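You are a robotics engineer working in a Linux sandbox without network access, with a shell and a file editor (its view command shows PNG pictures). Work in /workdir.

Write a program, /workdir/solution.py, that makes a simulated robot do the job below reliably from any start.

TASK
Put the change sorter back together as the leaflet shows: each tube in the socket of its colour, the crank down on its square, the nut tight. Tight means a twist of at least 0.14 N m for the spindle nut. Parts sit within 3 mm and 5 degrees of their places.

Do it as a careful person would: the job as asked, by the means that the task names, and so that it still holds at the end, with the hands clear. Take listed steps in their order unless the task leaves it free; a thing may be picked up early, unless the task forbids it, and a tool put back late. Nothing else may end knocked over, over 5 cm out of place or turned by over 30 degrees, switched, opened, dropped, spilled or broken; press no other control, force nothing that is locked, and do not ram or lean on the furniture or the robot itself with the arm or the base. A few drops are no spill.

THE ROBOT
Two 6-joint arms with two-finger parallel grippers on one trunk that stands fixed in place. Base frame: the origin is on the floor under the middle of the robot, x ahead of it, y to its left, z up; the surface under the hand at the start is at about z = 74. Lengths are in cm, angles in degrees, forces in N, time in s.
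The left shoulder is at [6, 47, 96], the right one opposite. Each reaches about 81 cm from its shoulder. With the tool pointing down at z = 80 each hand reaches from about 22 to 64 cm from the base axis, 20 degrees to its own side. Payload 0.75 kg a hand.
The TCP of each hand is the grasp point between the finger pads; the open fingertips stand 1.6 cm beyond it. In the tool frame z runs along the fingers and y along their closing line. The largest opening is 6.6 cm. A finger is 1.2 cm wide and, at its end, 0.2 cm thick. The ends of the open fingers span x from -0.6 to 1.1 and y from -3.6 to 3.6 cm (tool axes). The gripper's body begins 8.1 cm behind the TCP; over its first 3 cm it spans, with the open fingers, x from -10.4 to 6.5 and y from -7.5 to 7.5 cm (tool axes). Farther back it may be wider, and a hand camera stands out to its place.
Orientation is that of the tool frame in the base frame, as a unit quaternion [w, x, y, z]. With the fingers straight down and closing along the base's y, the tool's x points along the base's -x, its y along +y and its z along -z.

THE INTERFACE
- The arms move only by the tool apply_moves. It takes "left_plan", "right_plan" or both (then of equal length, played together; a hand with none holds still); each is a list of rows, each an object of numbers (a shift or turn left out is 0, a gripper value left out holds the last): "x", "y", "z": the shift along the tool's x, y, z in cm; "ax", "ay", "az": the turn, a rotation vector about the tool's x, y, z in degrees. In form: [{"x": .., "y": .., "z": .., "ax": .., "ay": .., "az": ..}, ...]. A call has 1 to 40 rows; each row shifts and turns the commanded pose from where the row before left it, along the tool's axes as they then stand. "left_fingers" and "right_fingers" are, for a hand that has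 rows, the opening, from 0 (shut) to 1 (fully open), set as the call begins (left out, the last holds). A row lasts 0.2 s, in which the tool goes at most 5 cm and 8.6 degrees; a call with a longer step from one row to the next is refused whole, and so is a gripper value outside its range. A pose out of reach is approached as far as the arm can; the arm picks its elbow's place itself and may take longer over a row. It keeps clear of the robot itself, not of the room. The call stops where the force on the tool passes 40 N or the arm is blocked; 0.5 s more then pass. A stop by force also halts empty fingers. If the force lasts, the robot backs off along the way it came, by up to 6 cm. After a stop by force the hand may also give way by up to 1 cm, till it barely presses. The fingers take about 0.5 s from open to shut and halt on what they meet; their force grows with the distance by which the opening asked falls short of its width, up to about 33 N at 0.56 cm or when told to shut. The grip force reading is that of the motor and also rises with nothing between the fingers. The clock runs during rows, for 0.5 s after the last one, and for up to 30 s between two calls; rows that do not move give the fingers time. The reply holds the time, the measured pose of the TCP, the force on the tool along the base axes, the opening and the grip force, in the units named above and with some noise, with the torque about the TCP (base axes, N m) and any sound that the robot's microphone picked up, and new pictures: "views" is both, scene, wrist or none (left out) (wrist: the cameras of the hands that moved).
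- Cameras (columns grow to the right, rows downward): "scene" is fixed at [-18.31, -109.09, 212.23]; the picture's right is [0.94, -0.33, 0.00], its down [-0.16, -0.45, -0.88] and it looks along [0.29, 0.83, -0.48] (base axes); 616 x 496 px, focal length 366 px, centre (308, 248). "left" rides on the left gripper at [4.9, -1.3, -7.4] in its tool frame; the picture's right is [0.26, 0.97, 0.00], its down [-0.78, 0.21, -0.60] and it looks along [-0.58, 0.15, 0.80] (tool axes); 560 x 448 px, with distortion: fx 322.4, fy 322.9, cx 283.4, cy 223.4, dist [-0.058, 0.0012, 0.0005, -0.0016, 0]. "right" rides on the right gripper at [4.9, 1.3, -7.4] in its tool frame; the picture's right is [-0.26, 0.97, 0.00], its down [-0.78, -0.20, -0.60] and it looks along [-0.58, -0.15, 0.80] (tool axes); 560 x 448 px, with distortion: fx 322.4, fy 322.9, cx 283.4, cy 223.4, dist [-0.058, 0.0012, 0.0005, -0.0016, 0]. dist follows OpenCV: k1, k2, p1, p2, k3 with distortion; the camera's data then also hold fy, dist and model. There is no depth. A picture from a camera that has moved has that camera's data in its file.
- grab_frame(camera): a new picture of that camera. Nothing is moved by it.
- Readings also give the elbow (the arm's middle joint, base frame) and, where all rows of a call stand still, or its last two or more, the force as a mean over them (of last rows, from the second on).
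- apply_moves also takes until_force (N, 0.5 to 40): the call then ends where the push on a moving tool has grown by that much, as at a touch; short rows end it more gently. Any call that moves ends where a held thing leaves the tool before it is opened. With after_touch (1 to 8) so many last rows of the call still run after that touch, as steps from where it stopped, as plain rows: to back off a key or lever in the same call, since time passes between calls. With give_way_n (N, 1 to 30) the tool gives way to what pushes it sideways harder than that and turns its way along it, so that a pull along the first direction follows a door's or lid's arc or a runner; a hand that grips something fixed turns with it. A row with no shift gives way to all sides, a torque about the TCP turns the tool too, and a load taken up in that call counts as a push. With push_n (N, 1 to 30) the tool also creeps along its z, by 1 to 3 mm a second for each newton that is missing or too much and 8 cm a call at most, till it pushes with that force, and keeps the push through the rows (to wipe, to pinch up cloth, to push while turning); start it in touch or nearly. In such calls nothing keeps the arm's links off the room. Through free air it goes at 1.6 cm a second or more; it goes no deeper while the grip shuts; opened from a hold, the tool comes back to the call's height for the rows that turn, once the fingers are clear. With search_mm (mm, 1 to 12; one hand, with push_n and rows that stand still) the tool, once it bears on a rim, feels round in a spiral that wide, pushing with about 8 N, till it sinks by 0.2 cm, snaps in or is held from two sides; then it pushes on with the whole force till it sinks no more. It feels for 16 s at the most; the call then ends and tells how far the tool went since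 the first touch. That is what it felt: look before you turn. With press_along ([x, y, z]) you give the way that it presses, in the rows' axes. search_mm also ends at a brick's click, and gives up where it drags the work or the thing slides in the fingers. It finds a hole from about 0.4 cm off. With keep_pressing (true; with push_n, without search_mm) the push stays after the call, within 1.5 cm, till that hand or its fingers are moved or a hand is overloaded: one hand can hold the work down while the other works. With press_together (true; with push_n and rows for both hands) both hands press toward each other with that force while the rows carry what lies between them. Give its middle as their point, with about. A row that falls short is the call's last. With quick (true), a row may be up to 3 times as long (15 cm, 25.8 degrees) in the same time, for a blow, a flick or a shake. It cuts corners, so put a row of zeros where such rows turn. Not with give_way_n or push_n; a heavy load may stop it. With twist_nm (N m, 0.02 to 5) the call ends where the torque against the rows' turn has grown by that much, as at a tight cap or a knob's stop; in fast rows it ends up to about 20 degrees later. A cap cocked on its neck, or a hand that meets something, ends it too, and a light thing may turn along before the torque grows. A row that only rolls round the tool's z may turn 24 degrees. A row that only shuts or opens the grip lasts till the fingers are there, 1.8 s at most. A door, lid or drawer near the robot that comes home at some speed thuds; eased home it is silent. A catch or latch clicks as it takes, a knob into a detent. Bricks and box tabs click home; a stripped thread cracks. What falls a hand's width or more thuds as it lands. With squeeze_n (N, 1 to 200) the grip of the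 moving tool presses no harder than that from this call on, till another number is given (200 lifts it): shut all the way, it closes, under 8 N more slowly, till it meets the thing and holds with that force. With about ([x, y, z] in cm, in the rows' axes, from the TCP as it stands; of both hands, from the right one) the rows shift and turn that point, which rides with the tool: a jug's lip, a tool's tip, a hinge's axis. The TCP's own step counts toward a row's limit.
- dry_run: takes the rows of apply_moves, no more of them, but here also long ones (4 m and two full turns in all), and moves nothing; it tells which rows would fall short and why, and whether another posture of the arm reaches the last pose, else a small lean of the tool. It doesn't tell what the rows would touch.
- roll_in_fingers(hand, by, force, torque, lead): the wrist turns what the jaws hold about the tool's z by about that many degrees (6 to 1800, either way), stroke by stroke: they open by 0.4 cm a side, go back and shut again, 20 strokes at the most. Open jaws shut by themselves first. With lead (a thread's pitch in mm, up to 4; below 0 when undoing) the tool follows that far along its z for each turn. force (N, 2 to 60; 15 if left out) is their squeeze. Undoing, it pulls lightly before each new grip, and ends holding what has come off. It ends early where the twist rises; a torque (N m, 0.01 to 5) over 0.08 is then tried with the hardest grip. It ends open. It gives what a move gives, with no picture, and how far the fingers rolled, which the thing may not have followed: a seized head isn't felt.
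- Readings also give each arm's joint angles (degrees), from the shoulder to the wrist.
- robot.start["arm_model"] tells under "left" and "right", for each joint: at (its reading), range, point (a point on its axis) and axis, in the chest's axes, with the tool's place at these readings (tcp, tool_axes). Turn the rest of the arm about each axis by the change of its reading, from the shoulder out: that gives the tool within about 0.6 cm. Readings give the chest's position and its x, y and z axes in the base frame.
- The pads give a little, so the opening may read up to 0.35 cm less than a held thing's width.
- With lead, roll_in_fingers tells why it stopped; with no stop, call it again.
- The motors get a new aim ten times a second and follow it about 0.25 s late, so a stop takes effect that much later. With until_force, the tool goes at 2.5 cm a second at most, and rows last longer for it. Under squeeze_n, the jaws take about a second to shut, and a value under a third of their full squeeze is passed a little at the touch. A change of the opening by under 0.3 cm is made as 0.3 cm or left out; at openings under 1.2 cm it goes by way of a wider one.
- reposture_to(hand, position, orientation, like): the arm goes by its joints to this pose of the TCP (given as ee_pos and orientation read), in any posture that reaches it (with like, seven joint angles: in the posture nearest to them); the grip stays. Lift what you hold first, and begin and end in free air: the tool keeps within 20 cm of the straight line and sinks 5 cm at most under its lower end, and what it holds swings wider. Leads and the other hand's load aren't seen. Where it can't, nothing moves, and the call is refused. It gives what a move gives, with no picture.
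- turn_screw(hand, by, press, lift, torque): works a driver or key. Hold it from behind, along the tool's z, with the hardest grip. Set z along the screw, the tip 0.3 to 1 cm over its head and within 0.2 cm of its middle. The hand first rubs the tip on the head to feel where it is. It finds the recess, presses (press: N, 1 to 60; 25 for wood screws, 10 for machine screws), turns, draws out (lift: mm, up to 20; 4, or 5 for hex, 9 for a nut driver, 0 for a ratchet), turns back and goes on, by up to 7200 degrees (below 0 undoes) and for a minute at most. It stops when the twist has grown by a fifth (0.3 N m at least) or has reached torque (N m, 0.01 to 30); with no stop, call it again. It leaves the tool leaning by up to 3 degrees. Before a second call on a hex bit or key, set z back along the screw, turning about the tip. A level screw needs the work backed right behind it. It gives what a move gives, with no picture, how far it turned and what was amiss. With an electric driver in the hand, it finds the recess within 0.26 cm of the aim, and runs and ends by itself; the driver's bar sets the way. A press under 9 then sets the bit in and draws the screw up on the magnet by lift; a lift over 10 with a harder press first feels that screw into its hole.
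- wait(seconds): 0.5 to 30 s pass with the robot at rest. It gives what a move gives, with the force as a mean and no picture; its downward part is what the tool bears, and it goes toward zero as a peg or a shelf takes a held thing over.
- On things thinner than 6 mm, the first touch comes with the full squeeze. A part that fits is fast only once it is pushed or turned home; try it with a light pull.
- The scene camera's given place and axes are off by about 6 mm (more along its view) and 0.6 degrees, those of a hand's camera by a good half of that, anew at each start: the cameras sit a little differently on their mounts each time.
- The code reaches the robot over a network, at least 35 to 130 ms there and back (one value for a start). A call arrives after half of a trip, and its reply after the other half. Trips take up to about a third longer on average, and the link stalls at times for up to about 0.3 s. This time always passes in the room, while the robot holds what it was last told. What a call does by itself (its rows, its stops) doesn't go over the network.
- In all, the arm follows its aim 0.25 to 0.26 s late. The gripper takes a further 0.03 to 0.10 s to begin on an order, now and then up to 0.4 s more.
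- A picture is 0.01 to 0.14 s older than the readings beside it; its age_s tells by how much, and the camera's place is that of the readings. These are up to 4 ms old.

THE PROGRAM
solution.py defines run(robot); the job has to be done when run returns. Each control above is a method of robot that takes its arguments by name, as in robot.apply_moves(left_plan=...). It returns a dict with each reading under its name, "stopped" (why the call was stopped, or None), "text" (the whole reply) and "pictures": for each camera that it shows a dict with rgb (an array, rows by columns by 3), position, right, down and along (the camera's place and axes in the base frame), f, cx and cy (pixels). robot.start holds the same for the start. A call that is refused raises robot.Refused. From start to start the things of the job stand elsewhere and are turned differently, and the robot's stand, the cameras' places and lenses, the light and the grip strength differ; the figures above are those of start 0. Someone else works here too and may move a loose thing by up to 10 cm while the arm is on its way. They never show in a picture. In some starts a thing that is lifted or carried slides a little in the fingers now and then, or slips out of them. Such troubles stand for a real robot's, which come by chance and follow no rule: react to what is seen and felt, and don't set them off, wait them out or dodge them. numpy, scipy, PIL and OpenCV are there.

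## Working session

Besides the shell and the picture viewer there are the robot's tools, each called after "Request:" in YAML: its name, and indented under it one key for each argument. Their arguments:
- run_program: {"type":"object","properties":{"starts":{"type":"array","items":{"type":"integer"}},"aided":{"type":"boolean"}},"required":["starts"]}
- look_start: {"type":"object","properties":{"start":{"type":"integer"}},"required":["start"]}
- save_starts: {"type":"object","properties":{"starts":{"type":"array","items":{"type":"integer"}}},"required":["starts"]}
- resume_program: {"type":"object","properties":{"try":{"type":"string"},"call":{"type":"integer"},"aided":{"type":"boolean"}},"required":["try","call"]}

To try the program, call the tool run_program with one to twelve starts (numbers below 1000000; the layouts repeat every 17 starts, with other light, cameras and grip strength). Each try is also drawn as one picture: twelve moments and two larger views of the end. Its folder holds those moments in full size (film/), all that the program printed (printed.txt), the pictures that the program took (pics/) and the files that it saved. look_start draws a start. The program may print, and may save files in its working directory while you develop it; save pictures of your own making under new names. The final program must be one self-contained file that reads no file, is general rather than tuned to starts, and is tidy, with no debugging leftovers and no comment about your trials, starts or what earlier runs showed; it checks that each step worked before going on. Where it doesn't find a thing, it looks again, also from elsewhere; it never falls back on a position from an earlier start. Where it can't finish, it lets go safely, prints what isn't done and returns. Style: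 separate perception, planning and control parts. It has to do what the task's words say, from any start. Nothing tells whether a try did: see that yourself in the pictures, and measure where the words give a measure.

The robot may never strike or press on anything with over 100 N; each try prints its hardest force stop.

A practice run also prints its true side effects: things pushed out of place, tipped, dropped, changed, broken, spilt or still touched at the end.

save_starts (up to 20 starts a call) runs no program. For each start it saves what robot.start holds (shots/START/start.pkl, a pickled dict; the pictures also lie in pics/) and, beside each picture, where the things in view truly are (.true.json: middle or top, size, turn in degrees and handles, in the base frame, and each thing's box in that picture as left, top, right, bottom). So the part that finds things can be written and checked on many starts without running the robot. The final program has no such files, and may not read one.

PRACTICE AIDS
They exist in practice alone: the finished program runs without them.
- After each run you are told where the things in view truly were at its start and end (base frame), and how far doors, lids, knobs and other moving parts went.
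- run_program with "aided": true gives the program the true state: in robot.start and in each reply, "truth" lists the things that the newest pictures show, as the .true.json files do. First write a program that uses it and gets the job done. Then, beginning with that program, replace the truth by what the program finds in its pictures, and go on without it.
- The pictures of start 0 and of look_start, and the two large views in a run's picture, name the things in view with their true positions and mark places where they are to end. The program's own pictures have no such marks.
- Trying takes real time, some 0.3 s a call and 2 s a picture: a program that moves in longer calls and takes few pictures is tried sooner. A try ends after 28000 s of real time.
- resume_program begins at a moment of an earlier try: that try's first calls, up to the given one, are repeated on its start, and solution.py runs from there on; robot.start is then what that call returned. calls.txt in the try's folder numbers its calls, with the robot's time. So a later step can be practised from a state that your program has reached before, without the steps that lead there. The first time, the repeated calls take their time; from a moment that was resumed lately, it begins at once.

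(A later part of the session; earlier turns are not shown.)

```bash
cd /workdir; cat src/j_assembly.py src/i_tightening.py
```

```text
# =============================================================================
# Control: the steps of the job
# =============================================================================

class Assembly:
    """Takes each part to its seat, in the leaflet's order."""

    ATTEMPTS = 14
    SHIELD_TIPS = np.arange(-48, 49, 6)

    def __init__(self, bench):
        self.bench, self.world = bench, bench.world

    def prepare(self):
        for arm in self.bench.arms.values():
            arm.take_over()
        self.bench.look(*HANDS)
        self.bench.survey(least_views=6)

    def is_seated(self, name, seat):
        """Whether a part is, as last seen, down on a seat all round."""
        if not (self.world.knows(name) and self.world.knows(seat.host)) or self.world.holders[name] in HANDS:
            return False
        part, offset = PARTS[name], inverse(seat.pose) @ self.world.pose(name, seat.host)
        offset = shift(z=np.clip(-offset[2, 3], 0, seat.thread)) @ offset
        level = part.key[1][2]
        points = [(0, 0, level), *product(*zip(part.shape.low[:2], part.shape.high[:2]), [level])]
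        moves = transform(offset, np.array(points)) - points
        return (np.abs(moves[:, 2]).max() < 0.4 and np.linalg.norm(moves[0]) < 0.5
                and abs(wrap(yaw_of(offset), seat.turns)) < 10)

    def plan(self, name):
        """The transfer that takes a part to its seat, or nearer to it."""
        bench, world, seat = self.bench, self.world, SEATS[name]
        part, pose, obstacles = PARTS[name], world.pose(name), bench.obstacles(without=[name])
        linkages, fallen = world.linkages.values(), lean_of(pose) > FALLEN
        any_way = part._replace(grasps=[*part.grasps, *part.righting.grasps])
        task = pose, world.pose(seat.host), seat, obstacles
        if name == 'shield':
            task = linkages, any_way if fallen else part, *task, self.SHIELD_TIPS
            direct = plan_transfer(*task)
            return direct if direct.cost < 25 else cheapest([direct, plan_passing(*task)])
        direct = plan_transfer(linkages, part, *task)
        if direct.cost < 9 and not fallen:
            return direct
        detour = NO_TRANSFER if fallen else plan_relay(linkages, part, *task, bench.random)
        if detour.hand is None and (fallen or direct.hand is None):
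            detour = plan_righting(linkages, any_way, pose, obstacles, bench.random)
        return detour if detour.cost + 3 * (not fallen) < direct.cost else direct

    def pick(self, name, transfer):
        """Takes hold of a part and lifts it clear."""
        bench, world, hand, grasp = self.bench, self.world, transfer.hand, transfer.grasp
        arm, linkage, holder = bench.arms[hand], world.linkages[hand], world.holders[name]
        tipped = lean_of(transfer.offset) > 1
        note('pick', name, hand, transfer.cost, 'lean %.0f tip %.0f' % (180 - lean_of(grasp.pose), lean_of(transfer.offset)), transfer.seat.host)

        def taken():
            return world.pose(name) @ transfer.offset

        def tool(back):
            return taken() @ grasp.pose @ shift(z=-back)

        postures = linkage.solve(np.array([tool(APPROACH), tool(0)]))
        if holder not in HANDS:
            bench.make_way(hand, postures)
        if not bench.travel(hand, postures[0], grasp.opening, holder not in HANDS):
            raise Trouble(f'no way to the {name}')
        if name not in bench.look(hand):
            bench.vision.misses[name] += 1
            raise Trouble(f'the {name} is not where it was')
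        if np.isinf(station_costs(linkage, [grasp], taken()[None], LIFT, bench.obstacles(without=[name]), leeway=0.2)):
            raise Trouble(f'the {name} has been moved')
        bench.glide(hand, tool(3.5))
        bench.look(hand)
        if bench.vision.misses[name]:
            raise Trouble(f'the {name} is not where it was')
        bench.settle(hand, tool(1.0), 0.15, tries=2)
        bench.glide(hand, tool(0), 0.4, learn=False)
        miss = pose_twist(inverse(world.pose(hand)) @ tool(0)) * [1, 0, 1, 0, 1, 0]
        if tipped:
            if lean_of(world.pose(name)) > FALLEN:
                arm.shut(10)
            pivoting = np.maximum((world.pose(name) - taken())[:3, 3], [-np.inf, -np.inf, 0])
            bench.glide(hand, shift(*pivoting) @ tool(0), 0.5, learn=False)
        arm.shut()
        note('grip', name, arm.opening, grasp.width, miss)
        if not max(grasp.width - 0.6, 0.08) < arm.opening < grasp.width + 0.35:
            bench.vision.misses[name] += 1
            raise Trouble(f'the fingers missed the {name}')
        world.put(name, hand, twist_pose(miss) @ inverse(grasp.pose), 0)
        pivot = adjoint(shift(*grasp.pose[:3, 3]))
        world.loosen(name, world.play(name, 0.15, 0.04) + pivot @ covariance(0, (0, 0, PARTS[name].swivel)) @ pivot.T)
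        if holder in HANDS:
            bench.arms[holder].set_fingers(grasp.opening)
            bench.back_off(holder)
        else:
            lift = world.pose(name) @ shift(z=LIFT) @ inverse(world.pose(name)) if tipped else shift(z=LIFT)
            bench.glide(hand, lift @ world.pose(hand), 1.0)
        bench.look(hand)

    def pass_on(self, name, meeting, transfer):
        """Holds a part out at this pose, where the other hand takes it."""
        giver = self.world.holders[name]
        if not self.bench.travel(giver, self.world.linkages[giver].solve(meeting @ self.world.pose(giver, name))):
            raise Trouble(f'no way to pass the {name} on')
        self.bench.look(giver)
        self.pick(name, transfer)

    def deliver(self, name, seat):
        """Takes a held part to a seat; if its grasp is no good for that, back to the table."""
        delivery = Delivery(self.bench, name, seat)
        if np.isinf(delivery.cost):
            delivery = Delivery(self.bench, name, self.parking(name))
        delivery.approach()
        checkpoint('hover ' + name)
        try:
            delivery.insert()
        except Trouble as trouble:
            note('trouble in seat', trouble)
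            if self.grips(delivery.hand, name):
                delivery.rise_to(rise_over(delivery.seat))
                raise
        delivery.release()
        self.confirm(delivery)

    def confirm(self, delivery):
        """Looks, if need be from several sides, whether a part has gone into its place."""
        bench, name = self.bench, delivery.name
        seen = name in bench.look(*delivery.cameras)
        for hand in (delivery.hand, OTHER_HAND[delivery.hand], delivery.hand):
            note('released', name, seen, pose_twist(delivery.offset()), self.is_seated(name, delivery.seat))
            if seen and (delivery.seat.host == 'table' or self.is_seated(name, delivery.seat)):
                return
            delivery.expect(0.5)
            seen = bench.inspect(hand, name)
        if not seen:
            bench.vision.lose(name)

    def parking(self, name):
        """A seat where a held part can be left."""
        if name == 'shield':
            return STAND_SEAT
        part, obstacles = PARTS[name], self.bench.obstacles(without=[name])
        seats = table_seats(part, (*part.righting.tilts, *part.righting.sides), obstacles, self.bench.random, 20)
        parked = plan_set_down(self.world.linkages[self.world.holders[name]], grasp_on(self.world, name), seats, obstacles)
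        if np.isinf(parked.cost):
            raise Trouble(f'no room to set the {name} down')
        return parked.seat

    def grips(self, hand, name):
        thinnest = min(grasp.width for grasp in (*PARTS[name].grasps, *PARTS[name].righting.grasps))
        return self.bench.arms[hand].opening > max(thinnest - 0.6, 0.08)

    def recover(self):
        """Brings the hands, and what is known of them, back to a safe state."""
        bench, world = self.bench, self.world
        for hand, arm in bench.arms.items():
            arm.hold()
            for name in bench.held(hand):
                if not self.grips(hand, name):
                    bench.vision.lose(name)
            room = bench.obstacles().arm_clearance(world.linkages[hand], arm.joints, bench.carried(hand))
            if room < 1.5 and not bench.held(hand):
                arm.set_fingers(min(arm.opening + 1.0, FULL_OPENING))
                bench.back_off(hand)

    def fit(self, name):
        bench, world, seat = self.bench, self.world, SEATS[name]
        for attempt in range(self.ATTEMPTS):
            try:
                bench.survey()
                if self.is_seated(name, SEATS[name]):
                    world.hand_over(name, SEATS[name].host, 0)
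                    if SEATS[name].thread:
                        Tightening(bench).run()
                    bench.vision.fitted.add(name)
                    return
                if world.holders[name] not in HANDS:
                    transfer = self.plan(name)
                    if transfer.hand is None:
                        raise Defeat(f'no grasp for the {name}')
                    seat = transfer.seat
                    self.pick(name, transfer)
                    if transfer.passing:
                        self.pass_on(name, *transfer.passing)
                self.deliver(name, seat)
            except Trouble as trouble:
                note('trouble', trouble)
                self.recover()
        raise Defeat(f'the {name} could not be fitted')

    def withdraw(self):
        """Sets down what the hands still hold, and takes them clear of the work."""
        self.bench.wary = False
        for _ in range(3):
            try:
                self.recover()
                for hand in HANDS:
                    for name in self.bench.held(hand):
                        self.deliver(name, self.parking(name))
                if all([self.bench.rest(hand) for hand in HANDS]):
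                    return
            except Trouble as trouble:
                print(f'While clearing the hands: {trouble}.')

    def run(self):
        """Does the job as far as it can; returns the parts that are not fitted."""
        pending = list(SEATS)
        try:
            self.prepare()
            checkpoint('surveyed')
            for name in SEATS:
                self.fit(name)
                pending.remove(name)
                checkpoint('done ' + name)
            for hand in HANDS:
                self.bench.inspect(hand, 'base')
        except (Trouble, Defeat) as reason:
            print(f'Stopped: {reason}.')
        self.withdraw()
        return [name for name, seat in SEATS.items()
                if name in pending or self.bench.vision.misses[name] > 2 or not self.is_seated(name, seat)]


def run(robot):
    undone = Assembly(Workbench(robot)).run()
    print('Not done: ' + ', '.join(undone) + '.' if undone else 'The change sorter is together and its nut is tight.')


# =============================================================================
# Control: running the nut down and tightening it
# =============================================================================

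class Tightening(Station):
    """Turns the nut in strokes about the spindle. The pads slip on it, so that the squeeze limits the twist."""

    LIGHT_SQUEEZE, FIRM_SQUEEZES = 3, (18, 20, 24, 24, HARDEST, HARDEST, HARDEST)
    WANTED_TWIST, LEAST_TWIST = 0.23, 0.18      # N m, over what the arm's friction gives
    OPENING, HEADROOM = 4.2, 0.1
    ROUNDS = 40

    def __init__(self, bench):
        super().__init__(bench, 'nut', SEATS['nut'], dict.fromkeys(HANDS, PARTS['nut'].grasps))
        if np.isinf(self.cost):
            raise Defeat('no hand can turn the nut')
        self.stages = np.arange(8, min(self.span, 56) + 1, 8)
        self.advance = THREAD_PITCH * self.span / 360
        self.idle_twist = None

    def remaining(self):
        """How far the nut still has to go down."""
        return self.height() + self.seat.thread

    def tools(self, angles, lift=0.0):
        """Poses of the tool round the nut, at these angles of the stroke."""
        return self.tool_at(self.height() + self.HEADROOM + lift, turn('z', -np.asarray(angles)))

    def look(self, slide):
        """Looks at the nut, which may have gone down that far, and at what may have turned with it."""
        self.world.loosen('nut', covariance((0, 0, slide), 0))
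        self.world.loosen('disc', covariance(0, (0, 0, 5)))
        self.world.loosen('base', on_table(0.2, 2))
        super().look(slide)
        if self.bench.vision.misses['nut'] >= 2:
            raise Trouble('the nut is not on the spindle')

    def approach(self):
        """Brings the open fingers round the nut."""
        bench = self.bench
        bench.make_way(self.hand, self.ahead())
        if not bench.travel(self.hand, self.linkage.solve(self.tools(0) @ shift(z=-APPROACH)), self.OPENING):
            raise Trouble('no way to the nut')
        self.watch()
        self.look(0.2)
        bench.glide(self.hand, self.tools(0) @ shift(z=-2.5))
        self.look(0.1)
        bench.glide(self.hand, self.tools(0), 0.8, learn=False)

    def sweep(self, end, lift=0.0, **options):
        """Swings the hand about the spindle to this angle of the stroke; tells if nothing stopped it."""
        start = self.span / 2 - yaw_of(self.grip() @ inverse(self.tools(self.span / 2))
                                       @ self.world.pose(self.hand) @ inverse(self.grip()))
        step = np.interp(180 - lean_of(self.grip()), [0, 45], [7.5, 5])
        angles = np.linspace(start, end, int(abs(end - start) / step) + 2)[1:]
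        path = self.bench.reach(self.hand, self.tools(angles, lift * (angles != end)))
        try:
            self.arm.follow(path, **options)
        except Trouble:
            return False
        return True

    def take_hold(self, squeeze):
        """Shuts the fingers at the start of the stroke, until they are found to be on the nut."""
        for _ in range(3):
            if gap(self.world.pose(self.hand), self.tools(0))[0] > 0.25:
                self.bench.glide(self.hand, self.tools(0), learn=False)
            self.arm.shut(squeeze)
            if -0.35 < self.arm.opening - self.grasp.width < 0.15:
                return
            note('missed nut', self.arm.opening)
            self.arm.set_fingers(self.OPENING)
            self.bench.glide(self.hand, self.tools(0, 1.5), 0.5)
            self.look(0.2)
        raise Trouble('the fingers miss the nut')

    def swing_back(self):
        """Opens the fingers and takes them back to the start of the stroke."""
        self.arm.set_fingers(self.OPENING)
        if not self.sweep(0, 0.25):
            note('swing back stopped')
            self.look(0.2)
            self.sweep(0, 0.25)

    def light_strokes(self, count):
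        """Runs the nut down, with a look after every second stroke and after any that went amiss."""
        for index in range(count):
            self.take_hold(self.LIGHT_SQUEEZE)
            held = self.sweep(self.span, learn=False, relax=False) and self.arm.opening > self.grasp.width - 0.35
            self.swing_back()
            note('stroke', held)
            if not held or (count - index) % 2:
                self.look(0.1)

    def feel_centre(self):
        """Takes it that a firm squeeze has drawn the nut midway between the pads."""
        held = self.world.pose('nut', self.hand)
        across = adjoint(held)[1]
        miss = transform(held, PARTS['nut'].shape.centre[None])[0, 1]
        note('centre', miss)
        self.world.loosen('base', on_table(0.1, 0.3))
        self.world.observe(self.hand, 'nut', shift(y=-miss) @ held, np.outer(across, across) / 0.04 ** 2)

    def twists(self, idle=0.0):
        """Turns the hand stage by stage until its twist is enough, and back; returns the twist at each stage."""
        twists = []
        for angle in self.stages:
            if max(twists, default=0) >= self.WANTED_TWIST or not self.sweep(angle, learn=False, relax=False):
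                break
            twists.append(self.arm.twist() - idle)
        note('twists', np.array([*twists, 0, 0][:9] if len(twists) == 6 else twists), idle)
        self.swing_back()
        return twists or [0]

    def firm_stroke(self, squeeze):
        """One short stroke with a firm squeeze; returns the greatest twist that the nut took."""
        if self.idle_twist is None:
            self.idle_twist = np.median(self.twists())
        self.take_hold(squeeze)
        self.feel_centre()
        twist = max(self.twists(self.idle_twist))
        self.look(0.15)
        if self.bench.vision.misses['base']:
            raise Trouble('the base has turned with the nut')
        return twist

    def run(self):
        """Runs the nut down with a light squeeze, and squeezes harder each time it goes no further."""
        self.approach()
        twists, free = [], True
        for _ in range(self.ROUNDS):
            before = self.remaining()
            if free:
                strokes = int(np.clip((before + 0.05) / self.advance + 1, 1, 400 / self.span))
                self.light_strokes(strokes)
                free = self.remaining() > 0.02 and before - self.remaining() > 0.3 * strokes * self.advance
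            else:
                twists.append(self.firm_stroke(self.FIRM_SQUEEZES[len(twists)]))
                free = twists[-1] < self.LEAST_TWIST
                if free and self.remaining() > 0.1:
                    twists = []
            note('strokes', free, self.remaining(), np.array(twists))
            if sum(twist >= self.WANTED_TWIST for twist in twists) >= 2 or len(twists) == len(self.FIRM_SQUEEZES):
                break
        self.bench.back_off(self.hand)
        if self.remaining() > 0.2 or max(twists, default=0) < self.LEAST_TWIST:
            raise Trouble('the nut is not tight')
```

```bash
cd /workdir; cat src/a_geometry.py src/b_parts.py
```

```text
"""Puts the change sorter together: tubes, shield, rail, bowl, disc, crank, nut.

Lengths are in cm and angles in degrees. A pose is a 4 x 4 matrix; a twist is a
shift followed by a rotation vector in radians.
"""
from collections import namedtuple
from itertools import permutations, product

import cv2
import numpy as np
from scipy.spatial.transform import Rotation


# =============================================================================
# Geometry
# =============================================================================

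def turn(axis, degrees):
    """Pose, or array of poses, turned about a coordinate axis."""
    angle = np.radians(degrees)
    i, j = {'x': (1, 2), 'y': (2, 0), 'z': (0, 1)}[axis]
    pose = np.tile(np.eye(4), np.shape(angle) + (1, 1))
    pose[..., i, i] = pose[..., j, j] = np.cos(angle)
    pose[..., j, i] = np.sin(angle)
    pose[..., i, j] = -np.sin(angle)
    return pose


def shift(x=0.0, y=0.0, z=0.0):
    """Pose, or array of poses, shifted along the coordinate axes."""
    offset = np.stack(np.broadcast_arrays(x, y, z), -1)
    pose = np.tile(np.eye(4), offset.shape[:-1] + (1, 1))
    pose[..., :3, 3] = offset
    return pose


DOWN = turn('y', 180)


def inverse(pose):
    return np.linalg.inv(pose)


def transform(pose, points):
    """Points (n x 3) carried by a pose, or by each of an array of poses."""
    return points @ np.swapaxes(pose[..., :3, :3], -1, -2) + pose[..., None, :3, 3]


def about(point, pose):
    """A turn, or array of turns, about this point in place of the origin."""
    return shift(*point) @ pose @ shift(*np.negative(point))


def twist_pose(twist):
    pose = shift(*twist[:3])
    pose[:3, :3] = cv2.Rodrigues(np.array(twist[3:], float))[0]
    return pose


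def pose_twist(pose):
    return np.r_[pose[:3, 3], Rotation.from_matrix(pose[:3, :3]).as_rotvec()]


def adjoint(pose):
    """Matrix that takes a twist from the axes of a pose to those of its parent."""
    rotation = pose[:3, :3]
    matrix = np.zeros((6, 6))
    matrix[:3, :3] = matrix[3:, 3:] = rotation
    matrix[:3, 3:] = np.cross(pose[:3, 3], rotation.T).T
    return matrix


def gap(first, second):
    """Distance and angle between two poses."""
    twist = pose_twist(inverse(first) @ second)
    return np.linalg.norm(twist[:3]), np.degrees(np.linalg.norm(twist[3:]))


def yaw_of(pose):
    return np.degrees(np.arctan2(pose[1, 0], pose[0, 0]))


def lean_of(pose):
    """Angle between the z axis of a pose and the vertical."""
    return np.degrees(np.arccos(np.clip(pose[..., 2, 2], -1, 1)))


def wrap(degrees, period=360):
    return (degrees + period / 2) % period - period / 2


def unit(vectors):
    return vectors / np.maximum(np.linalg.norm(vectors, axis=-1, keepdims=True), 1e-9)


Box = namedtuple('Box', 'x y z colour bevel', defaults=[0.03])
Ring = namedtuple('Ring', 'centre inner outer z colour bevel', defaults=[0.03])
Hole = namedtuple('Hole', 'centre radius z')
Outline = namedtuple('Outline', 'points tangents outward rim colours probes')


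class Shape:
    """A rigid body made of boxes and upright rings, sampled along its edges."""

    def __init__(self, step, *pieces):
        self.step = step
        self.edges, self.walls, self.boxes, self.rings = [], [], [], []
        for piece in pieces:
            {Box: self._add_box, Ring: self._add_ring, Hole: self._add_hole}[type(piece)](*piece)
        self.edges = np.vstack(self.edges)
        self.walls = np.vstack(self.walls or [np.zeros((0, 5))])
        self.boxes = np.reshape(self.boxes, (-1, 8))
        self.rings = np.reshape(self.rings, (-1, 7))
        points = self.edges[:, :3]
        self.low, self.high = points.min(0), points.max(0)
        self.centre, self.radius = (self.low + self.high) / 2, np.linalg.norm(self.high - self.low) / 2
        self.samples = points[np.unique(np.round(points / 1.3), axis=0, return_index=True)[1]]

    def _stations(self, low, high):
        count = max(1, round((high - low) / self.step))
        return low + (np.arange(count) + 0.5) / count * (high - low)

    def _add_edge(self, points, tangent, first_normal, second_normal, bevel, colour):
        vectors = np.broadcast_arrays(points, tangent, first_normal, second_normal)
        self.edges.append(np.hstack([*vectors, np.tile([bevel, colour], (len(points), 1))]))

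    def _add_box(self, x, y, z, colour, bevel):
        limits, axes = np.sort([x, y, z], axis=1).astype(float), np.eye(3)
        self.boxes.append([*limits[:, 0], *limits[:, 1], bevel, colour])
        for along, i, j in product(range(3), (0, 1), (0, 1)):
            u, v = (along + 1) % 3, (along + 2) % 3
            low, high = limits[along]
            if high - low >= 0.35:
                points = (self._stations(low + bevel, high - bevel)[:, None] * axes[along]
                          + limits[u, i] * axes[u] + limits[v, j] * axes[v])
                self._add_edge(points, axes[along], (2 * i - 1) * axes[u], (2 * j - 1) * axes[v],
                               bevel, colour)

    def _add_circle(self, centre, radius, z, up, outward, bevel, colour):
        count = max(14, round(2 * np.pi * radius / self.step))
        radial = turn('z', np.arange(count) * 360 / count)[:, :3, 0]
        self._add_edge(np.r_[centre, z] + radius * radial, np.cross([0, 0, 1], radial),
                       [0, 0, up], outward * radial, bevel, colour)

    def _add_ring(self, centre, inner, outer, z, colour, bevel):
        self.rings.append([*centre, *z, inner, outer, bevel])
        for level, up in zip(z, (-1, 1)):
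            self._add_circle(centre, outer, level, up, 1, bevel, colour)
            if inner > 0:
                self._add_circle(centre, inner, level, up, -1, 0, ANY)
        levels = self._stations(z[0] + bevel, z[1] - bevel)
        self.walls.append([[*centre, level, outer, colour] for level in levels])

    def _add_hole(self, centre, radius, z):
        self._add_circle(centre, radius, z, 1, -1, 0, ANY)

    def outline(self, eye):
        """Edge points that face the eye; rim marks those on a silhouette."""
        points, tangents, first, second, bevel, colours = np.split(self.edges, [3, 6, 9, 12, 13], 1)
        sight = unit(eye - points)
        faces = np.stack([(first * sight).sum(1) > 0, (second * sight).sum(1) > 0])
        rim, facing = faces[0] != faces[1], faces.any(0)
        middle = unit(first + second)
        outward = unit(np.cross(tangents, sight))
        outward *= np.sign((outward * middle).sum(1, keepdims=True))
        points = points + bevel * (np.where(rim[:, None], outward, middle) - first - second)
        probes = points + (0.04 + 0.3 * bevel) * middle
        groups = [[column[facing] for column in (points, tangents, outward, rim, colours[:, 0], probes)]]

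        offset = eye[:2] - self.walls[:, :2]
        ratio = self.walls[:, 3] / np.maximum(np.linalg.norm(offset, axis=1), 1e-6)
        walls, offset, ratio = self.walls[ratio < 0.83], offset[ratio < 0.83], ratio[ratio < 0.83]
        for side in (-1, 1):
            angle = np.arctan2(offset[:, 1], offset[:, 0]) + side * np.arccos(ratio)
            outward = np.c_[np.cos(angle), np.sin(angle), 0 * angle]
            points = walls[:, :3] + walls[:, 3:4] * outward
            groups.append([points, np.tile([0, 0, 1.0], (len(walls), 1)), outward,
                           np.ones(len(walls), bool), walls[:, 4], points + 0.04 * outward])
        return Outline(*map(np.concatenate, zip(*groups)))

    def hides(self, points, eye):
        """Which of the points this body hides from the eye."""
        ray = eye - points
        ray[np.abs(ray) < 1e-9] = 1e-9
        hidden = np.zeros(len(points), bool)
        for box in self.boxes[self.boxes[:, 7] != GLASS]:
            inset = 0.3 * box[6]
            low, high = (box[:3] + inset - points) / ray, (box[3:6] - inset - points) / ray
            hidden |= (np.maximum(np.minimum(low, high).max(1), 0)
                       < np.minimum(np.maximum(low, high).min(1), 1))
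        a = (ray[:, :2] ** 2).sum(1)
        for x, y, bottom, top, inner, outer, bevel in self.rings:
            offset = points[:, :2] - [x, y]
            b, c = (offset * ray[:, :2]).sum(1), (offset ** 2).sum(1)
            root = np.sqrt(np.maximum(b * b - a * (c - outer ** 2), 0))
            low = (bottom + 0.3 * bevel - points[:, 2]) / ray[:, 2]
            high = (top - 0.3 * bevel - points[:, 2]) / ray[:, 2]
            enter = np.maximum(np.maximum(np.minimum(low, high), (-b - root) / a), 0)
            leave = np.minimum(np.minimum(np.maximum(low, high), (-b + root) / a), 1)
            widest = np.maximum(a * enter ** 2 + 2 * b * enter, a * leave ** 2 + 2 * b * leave) + c
            hidden |= (enter < leave) & (widest > inner ** 2)
        return hidden

    def resting(self, angles):
        """Poses of the body, over the origin of a floor, rolled about x by each of the angles."""
        poses = about((0, 0, self.centre[2]), turn('x', np.array(angles, float)))
        return shift(z=-transform(poses, self.edges[:, :3])[..., 2].min(-1)) @ poses

    def distance(self, points):
        """Signed distance from each point to the body."""
        def outside(excess):
            return np.linalg.norm(np.maximum(excess, 0), axis=1) + np.minimum(excess.max(1), 0)

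        nearest = np.full(len(points), np.inf)
        for box in self.boxes:
            nearest = np.minimum(nearest, outside(np.maximum(box[:3] - points, points - box[3:6])))
        for x, y, bottom, top, inner, outer, _ in self.rings:
            radial = np.hypot(points[:, 0] - x, points[:, 1] - y)
            excess = np.c_[np.maximum(radial - outer, inner - radial if inner else -outer),
                           np.maximum(bottom - points[:, 2], points[:, 2] - top)]
            nearest = np.minimum(nearest, outside(excess))
        return nearest


# =============================================================================
# Models of the parts
# =============================================================================
# Each part's frame has its origin on the underside and z up. On the base, x runs
# along the row of sockets and -y is the front.

ANY, GLASS, TEAL, GREEN, RED, BLUE, ORANGE, YELLOW, CREAM, BLACK, BRASS, WOOD, STEEL = range(13)

FEET, PLATE_TOP, POST_TOP, TOWER_TOP, LUG_TOP = 0.22, 1.97, 9.74, 11.75, 12.44
SOCKET_Y, SOCKET_TOP, SLOT_Y = -5.31, 3.0, -7.905
SPINDLE, SPINDLE_TOP = (0, 1.73), 19.0
PIN_X, PIN_TOP = 8.41, 11.0
TUBE_HEIGHT, TUBE_RINGS = 7.48, (2.4, 4.4, 6.4)
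STAND_FLOOR, STRIP_LEVEL = 0.4, 7.0
BOWL_FLOOR, HUB_TOP, SQUARE_TOP = 0.43, 4.57, 5.37
# Colour, place of the socket along the row, and radius of each tube.
TUBES = {'quarter tube': (ORANGE, 5.60, 1.455), 'dime tube': (GREEN, -5.60, 1.135),
         'nickel tube': (BLUE, 1.71, 1.30), 'penny tube': (RED, -2.00, 1.19)}
ROUND = 15          # the step of the turns that are tried for a round part
FALLEN = 55         # the lean beyond which a part does not settle on its foot

# pose: the tool in the part's frame; width: of the part between the pads;
# opening: of the fingers on the way in; cost: how much it is to be avoided.
Grasp = namedtuple('Grasp', 'pose width opening cost')
# Pairs of points, facing along the normals, at the first of which a channel of the picture reads higher.
Marks = namedtuple('Marks', 'channel higher lower normals')
TINT, SATURATION, BRIGHTNESS = range(3)
# For a part that has fallen over. grasps: more of them; sides: the turns about x at which it can lie;
# tilts: those from which it settles on its foot.
Righting = namedtuple('Righting', 'grasps sides tilts', defaults=[(), (), (0, 20, -20, 35, -35, 50, -50)])
# symmetry: the turn about z that leaves the part the same; key: a colour to seek it by, and
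# where on the part, give or take, its middle lies; patch: how much of it shows, in square cm;
# swivel: how far it may turn about z as the fingers shut on it; marks: what tells its ends apart.
Part = namedtuple('Part', 'shape symmetry key patch grasps swivel marks righting',
                  defaults=[(), 0, (), Righting()])


def pinches(point, heading, width, opening, depth, cost=0.0, steepest=50):
    """Grasps that close across the heading and lean along it, with the point on the pads."""
    grasps = []
    for way, lean in product((0, 180), range(-steepest, steepest + 1, 5)):
        if abs(lean) > 20 or lean % 10 == 0:
            pose = (shift(*point) @ turn('z', heading + way) @ turn('y', -lean) @ DOWN
                    @ shift(-0.2 * depth, 0, -depth))
            grasps.append(Grasp(pose, width, opening, cost + (lean / 30) ** 2 + 0.3 * (lean < 0)))
    return grasps


def fan(frame, leans, width, opening, depth):
    """Grasps that close along the y of a frame, at its origin, and lean from its z."""
    return [Grasp(frame @ turn('y', lean) @ turn('z', way) @ DOWN @ shift(-0.2 * depth, 0, -depth), width, opening, 2)
            for lean, way in product(leans, (0, 180))]


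def base_part():
    pieces = [Box((-9.5, 9.5), (-9.0, 9.0), (FEET, PLATE_TOP), TEAL, 0.49),
              Box((-3.38, 3.38), (-2.6, 8.42), (1.37, TOWER_TOP), TEAL, 0.4),
              Ring(SPINDLE, 0, 0.39, (TOWER_TOP - 0.3, 18.87), STEEL, 0.25)]
    for colour, x, radius in TUBES.values():
        pieces.append(Ring((x, SOCKET_Y), radius + 0.07, radius + 0.36, (PLATE_TOP, SOCKET_TOP), colour, 0))
    for side in (-1, 1):
        post = (1.67, POST_TOP)
        pieces += [Box((side * 0.91, side * 1.5), (7.24, 8.32), (TOWER_TOP - 0.3, LUG_TOP), TEAL, 0.08),
                   Box((side * 7.73, side * 8.27), (-7.66, -4.21), post, TEAL),
                   Box((side * 7.73, side * 8.27), (-8.79, -8.15), post, TEAL),
                   Box((side * 8.27, side * 9.11), (-8.79, -4.21), post, TEAL),
                   Ring((side * PIN_X, SOCKET_Y + 0.02), 0, 0.305, (POST_TOP - 0.2, 10.87), STEEL, 0.2)]
    return Part(Shape(0.45, *pieces), 360, (TEAL, (0, 0.5, 4.5), 3.5), 380)


def tube_part(colour, radius):
    shape = Shape(0.25, Ring((0, 0), 0, radius, (0, TUBE_HEIGHT), colour, 0.04),
                  Hole((0, 0), radius - 0.2, TUBE_HEIGHT))
    grasps = pinches((0, 0, TUBE_HEIGHT - 0.7), 0, 2 * radius, 2 * radius + 2.2, 0.8, steepest=70)
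    radial, up = turn('z', np.arange(0, 360, 20))[:, :3, 0], np.array([0, 0, 1])
    marks = [Marks(SATURATION, radius * radial + (TUBE_HEIGHT - level) * up, radius * radial + level * up, radial)
             for level in TUBE_RINGS]
    marks.append(Marks(BRIGHTNESS, (radius - 0.1) * radial + TUBE_HEIGHT * up, 0.3 * radial + TUBE_HEIGHT * up, up))
    spares = [grasp for level in (1.0, 3.0, 5.0, 6.5) for grasp in
              fan(shift(z=level) @ turn('z', 90), range(30, 181, 15), 2 * radius, 2 * radius + 1.8, 0.8)]
    return Part(shape, ROUND, (colour, (0, 0, TUBE_HEIGHT / 2), 0.8), 14, grasps, 0, marks,
                Righting(spares, (90, -90), (0,)))


def stand_part():
    blocks = [Box((x * 4.71, x * 6.27), (y * 0.275, y * 1.03), (0.25, 2.15), WOOD)
              for x, y in product((-1, 1), repeat=2)]
    plate = Box((-7.5, 7.5), (-2.97, 2.97), (0, 0.35), WOOD)
    return Part(Shape(0.3, plate, *blocks), 180, (WOOD, (0, 0, 0.5), 1.5), 70)


def shield_part():
    shape = Shape(0.25, Box((-8.2, 8.2), (-0.19, 0.19), (6.42, 7.61), BLACK),
                  Box((-8.2, 8.2), (-0.19, 0.19), (0, 6.42), GLASS, 0))
    grasps = [grasp for x in (0, -2, 2, -4, 4, -5.5, 5.5)
              for grasp in pinches((x, 0, STRIP_LEVEL), 0, 0.4, 3.2, 0.5, (x / 4) ** 2, 70)]
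    rim = np.array([(x, 0, 0) for x in range(-7, 8)] + [(x, 0, z) for x in (-8.2, 8.2) for z in range(1, 6)])
    outward = np.where(rim[:, 2:] > 0, np.sign(rim) * [0.7, 0, 0], [0, 0, -0.7])
    marks = [Marks(TINT, rim - outward, rim + outward, np.array([0, side, 0])) for side in (-1, 1)]
    spares = [grasp for x in (0, -2.5, 2.5, -5, 5, -7, 7)
              for grasp in pinches((x, 0, STRIP_LEVEL), 0, 0.4, 2.4, 0.9, 2 + (x / 4) ** 2, 50)]
    return Part(shape, 180, (BLACK, (0, 0, STRIP_LEVEL), 1.5), 14, grasps, 0, marks, Righting(spares))


def rail_part():
    holes = [Hole((x, 0.83), radius - 0.205, 0.47) for _, x, radius in TUBES.values()]
    holes += [Hole((side * PIN_X, 0.83), 0.37, 0.47) for side in (-1, 1)]
    shape = Shape(0.3, Box((-9.1, 9.1), (-2.57, 2.57), (0, 0.47), STEEL),
                  Box((-9.1, 9.1), (-2.57, -2.21), (0.45, 1.6), YELLOW),
                  Box((-9.1, 9.1), (2.29, 2.57), (0.37, 1.29), STEEL), *holes)
    grasps = [grasp for x in (0, -2.5, 2.5, -5, 5)
              for grasp in pinches((x, -2.39, 1.2), 0, 0.36, 2.2, 1.1, (x / 4) ** 2)]
    spares = [grasp for side, height in ((-1, 1.6), (1, 1.29)) for grasp in
              fan(shift(0, 2.4 * side, height / 2) @ turn('x', -90 * side), range(-45, 46, 15), height, height + 2, 0.6)]
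    return Part(shape, 360, (YELLOW, (0, -2.39, 1.2), 1.5), 14, grasps, righting=Righting(spares, (90, -90)))


def bowl_part():
    spout = [Box((-1.53, 1.53), (-7.44, -7.16), (0, 1.34), RED),
             Box((-1.43, 1.43), (-7.34, -5.0), (0, 0.3), RED, 0)]
    spout += [Box((side * 1.26, side * 1.53), (-7.44, -5.0), (0, 1.34), RED) for side in (-1, 1)]
    shape = Shape(0.3, Ring((0, 0), 4.915, 5.25, (0, 3.8), CREAM, 0.04),
                  Ring((0, 0), 0.476, 5.0, (0, BOWL_FLOOR), CREAM, 0),
                  Box((-0.79, 0.79), (5.0, 6.6), (0, 0.45), CREAM), *spout)
    grasps = [grasp for angle in range(0, 360, 15)
              for grasp in pinches(turn('z', angle)[:3, :3] @ [5.08, 0, 2.8], angle + 90, 0.34, 2.6, 0.6)]
    lip = np.array([(x, -7.3, 1.34) for x in (-1.4, -0.5, 0.5, 1.4)])
    marks = [Marks(SATURATION, lip, lip * [0, 0.5, 0.3], np.array([0, 0, 1]))]
    spares = fan(shift(0, -6.7, 0.7) @ turn('z', -90), range(90, 181, 10), 3.06, 5.0, 0.6)
    return Part(shape, 360, (CREAM, (0, 0, 2.2), 1.2), 95, grasps, 3, marks, Righting(spares, (180,)))


def disc_part():
    shape = Shape(0.22, Ring((0, 0), 0, 4.6, (0, 0.41), BLACK),
                  Ring((0, 0), 0, 1.52, (0.2, HUB_TOP), BLACK),
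                  Box((-0.9, 0.9), (-0.9, 0.9), (HUB_TOP - 0.2, SQUARE_TOP), STEEL),
                  Hole((0, 0), 0.47, SQUARE_TOP))
    grasps = [grasp for heading in range(0, 90, ROUND)
              for grasp in pinches((0, 0, 3.6), heading, 3.05, 5.2, 0.6, steepest=60)]
    spares = [grasp for heading in range(0, 90, ROUND) for grasp in
              fan(turn('z', heading) @ shift(0, 4.0, 0.2) @ turn('x', -90), range(-40, 41, 20), 0.41, 2.6, 0.5)]
    return Part(shape, 90, (BLACK, (0, 0, 0.8), 1.2), 60, grasps, 3, righting=Righting(spares))


def crank_part():
    frame = [box for side in (-1, 1)
             for box in (Box((side * 0.99, side * 1.6), (-1.6, 1.6), (0, 0.78), STEEL),
                         Box((-0.99, 0.99), (side * 0.99, side * 1.6), (0, 0.78), STEEL))]
    shape = Shape(0.2, Box((1.6, 6.42), (-0.59, 0.59), (0, 0.75), STEEL),
                  Ring((5.64, 0), 0, 0.69, (0.75, 3.12), RED, 0.08),
                  Ring((-3.1, 0), 0, 1.57, (0, 0.79), STEEL), *frame)
    spares = fan(shift(5.64, 0, 2.1) @ turn('z', 90), range(-130, 131, 10), 1.38, 3.2, 1.0)
    for side in (-1, 1):
        spares += fan(shift(0, 1.1 * side, 0.39) @ turn('x', -90 * side), range(-50, 51, 10), 0.78, 2.8, 0.9)
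    return Part(shape, 360, (RED, (5.64, 0, 2.0), 0.4), 3, pinches((0, 0, 0.5), 0, 3.2, 5.0, 1.25),
                righting=Righting(spares, (111, -111)))


def nut_part():
    shape = Shape(0.14, Ring((0, 0), 0.45, 1.4, (0.1, 1.3), BRASS))
    grasps = pinches((0, 0, 1.0), 0, 2.8, 4.6, 1.1, steepest=70)
    spares = fan(shift(z=0.7) @ turn('z', 90), range(50, 131, 10), 2.8, 4.6, 1.1)
    return Part(shape, ROUND, (BRASS, (0, 0, 0.9), 0.4), 7, grasps, righting=Righting(spares, (90, -90)))


PARTS = {'base': base_part(),
         **{name: tube_part(colour, radius) for name, (colour, _, radius) in TUBES.items()},
         'stand': stand_part(), 'shield': shield_part(), 'rail': rail_part(), 'bowl': bowl_part(),
         'disc': disc_part(), 'crank': crank_part(), 'nut': nut_part()}

# Where a part may catch on its way down. height: above its place; corners: where on its underside;
# tilt: how far its near side is dipped to find the way in; swing: how far it is turned to and fro.
Ledge = namedtuple('Ledge', 'height corners tilt swing', defaults=[[(0, 0)], 0, 0])
# host: what takes the part; pose: its place in the host's frame; turns: the turn about z between
# equal places; slide: the last stretch, which it may go by itself; thread: how far down it is screwed from there;
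# stance: how the part is tilted in that place.
Seat = namedtuple('Seat', 'host pose turns ledges slide thread stance', defaults=[(), 0, 0, np.eye(4)])
DISC_LEVEL = TOWER_TOP + BOWL_FLOOR
THREAD_TOP, THREAD_LENGTH, THREAD_PITCH = 18.57, 0.76, 0.125
SQUARE, SHIELD_ENDS = list(product((-1, 1), repeat=2)), [(-8.2, 0), (8.2, 0)]
STAND_SEAT = Seat('stand', shift(z=STAND_FLOOR), 180, [Ledge(1.75, SHIELD_ENDS, 5)])
# In the leaflet's order.
SEATS = {
    **{name: Seat('base', shift(x, SOCKET_Y, PLATE_TOP), ROUND, [Ledge(SOCKET_TOP - PLATE_TOP, SQUARE, 6)])
       for name, (_, x, _) in TUBES.items()},
    'shield': Seat('base', shift(0, SLOT_Y, PLATE_TOP), 180, [Ledge(POST_TOP - PLATE_TOP, SHIELD_ENDS, 5)], 1.0),
    'rail': Seat('base', shift(0, SOCKET_Y - 0.81, POST_TOP), 360,
                 [Ledge(PIN_TOP - POST_TOP, [(-PIN_X, 0.83), (PIN_X, 0.83)])]),
    'bowl': Seat('base', shift(*SPINDLE, TOWER_TOP), 360,
                 [Ledge(SPINDLE_TOP - TOWER_TOP), Ledge(LUG_TOP - TOWER_TOP, [(0, 6)], swing=2)]),
    'disc': Seat('base', shift(*SPINDLE, DISC_LEVEL), ROUND, [Ledge(SPINDLE_TOP - DISC_LEVEL)]),
    'crank': Seat('disc', shift(z=HUB_TOP), 90, [Ledge(SQUARE_TOP - HUB_TOP, SQUARE, -5)]),
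    'nut': Seat('base', shift(*SPINDLE, THREAD_TOP), 5, [Ledge(SPINDLE_TOP - THREAD_TOP)], thread=THREAD_LENGTH),
}
```

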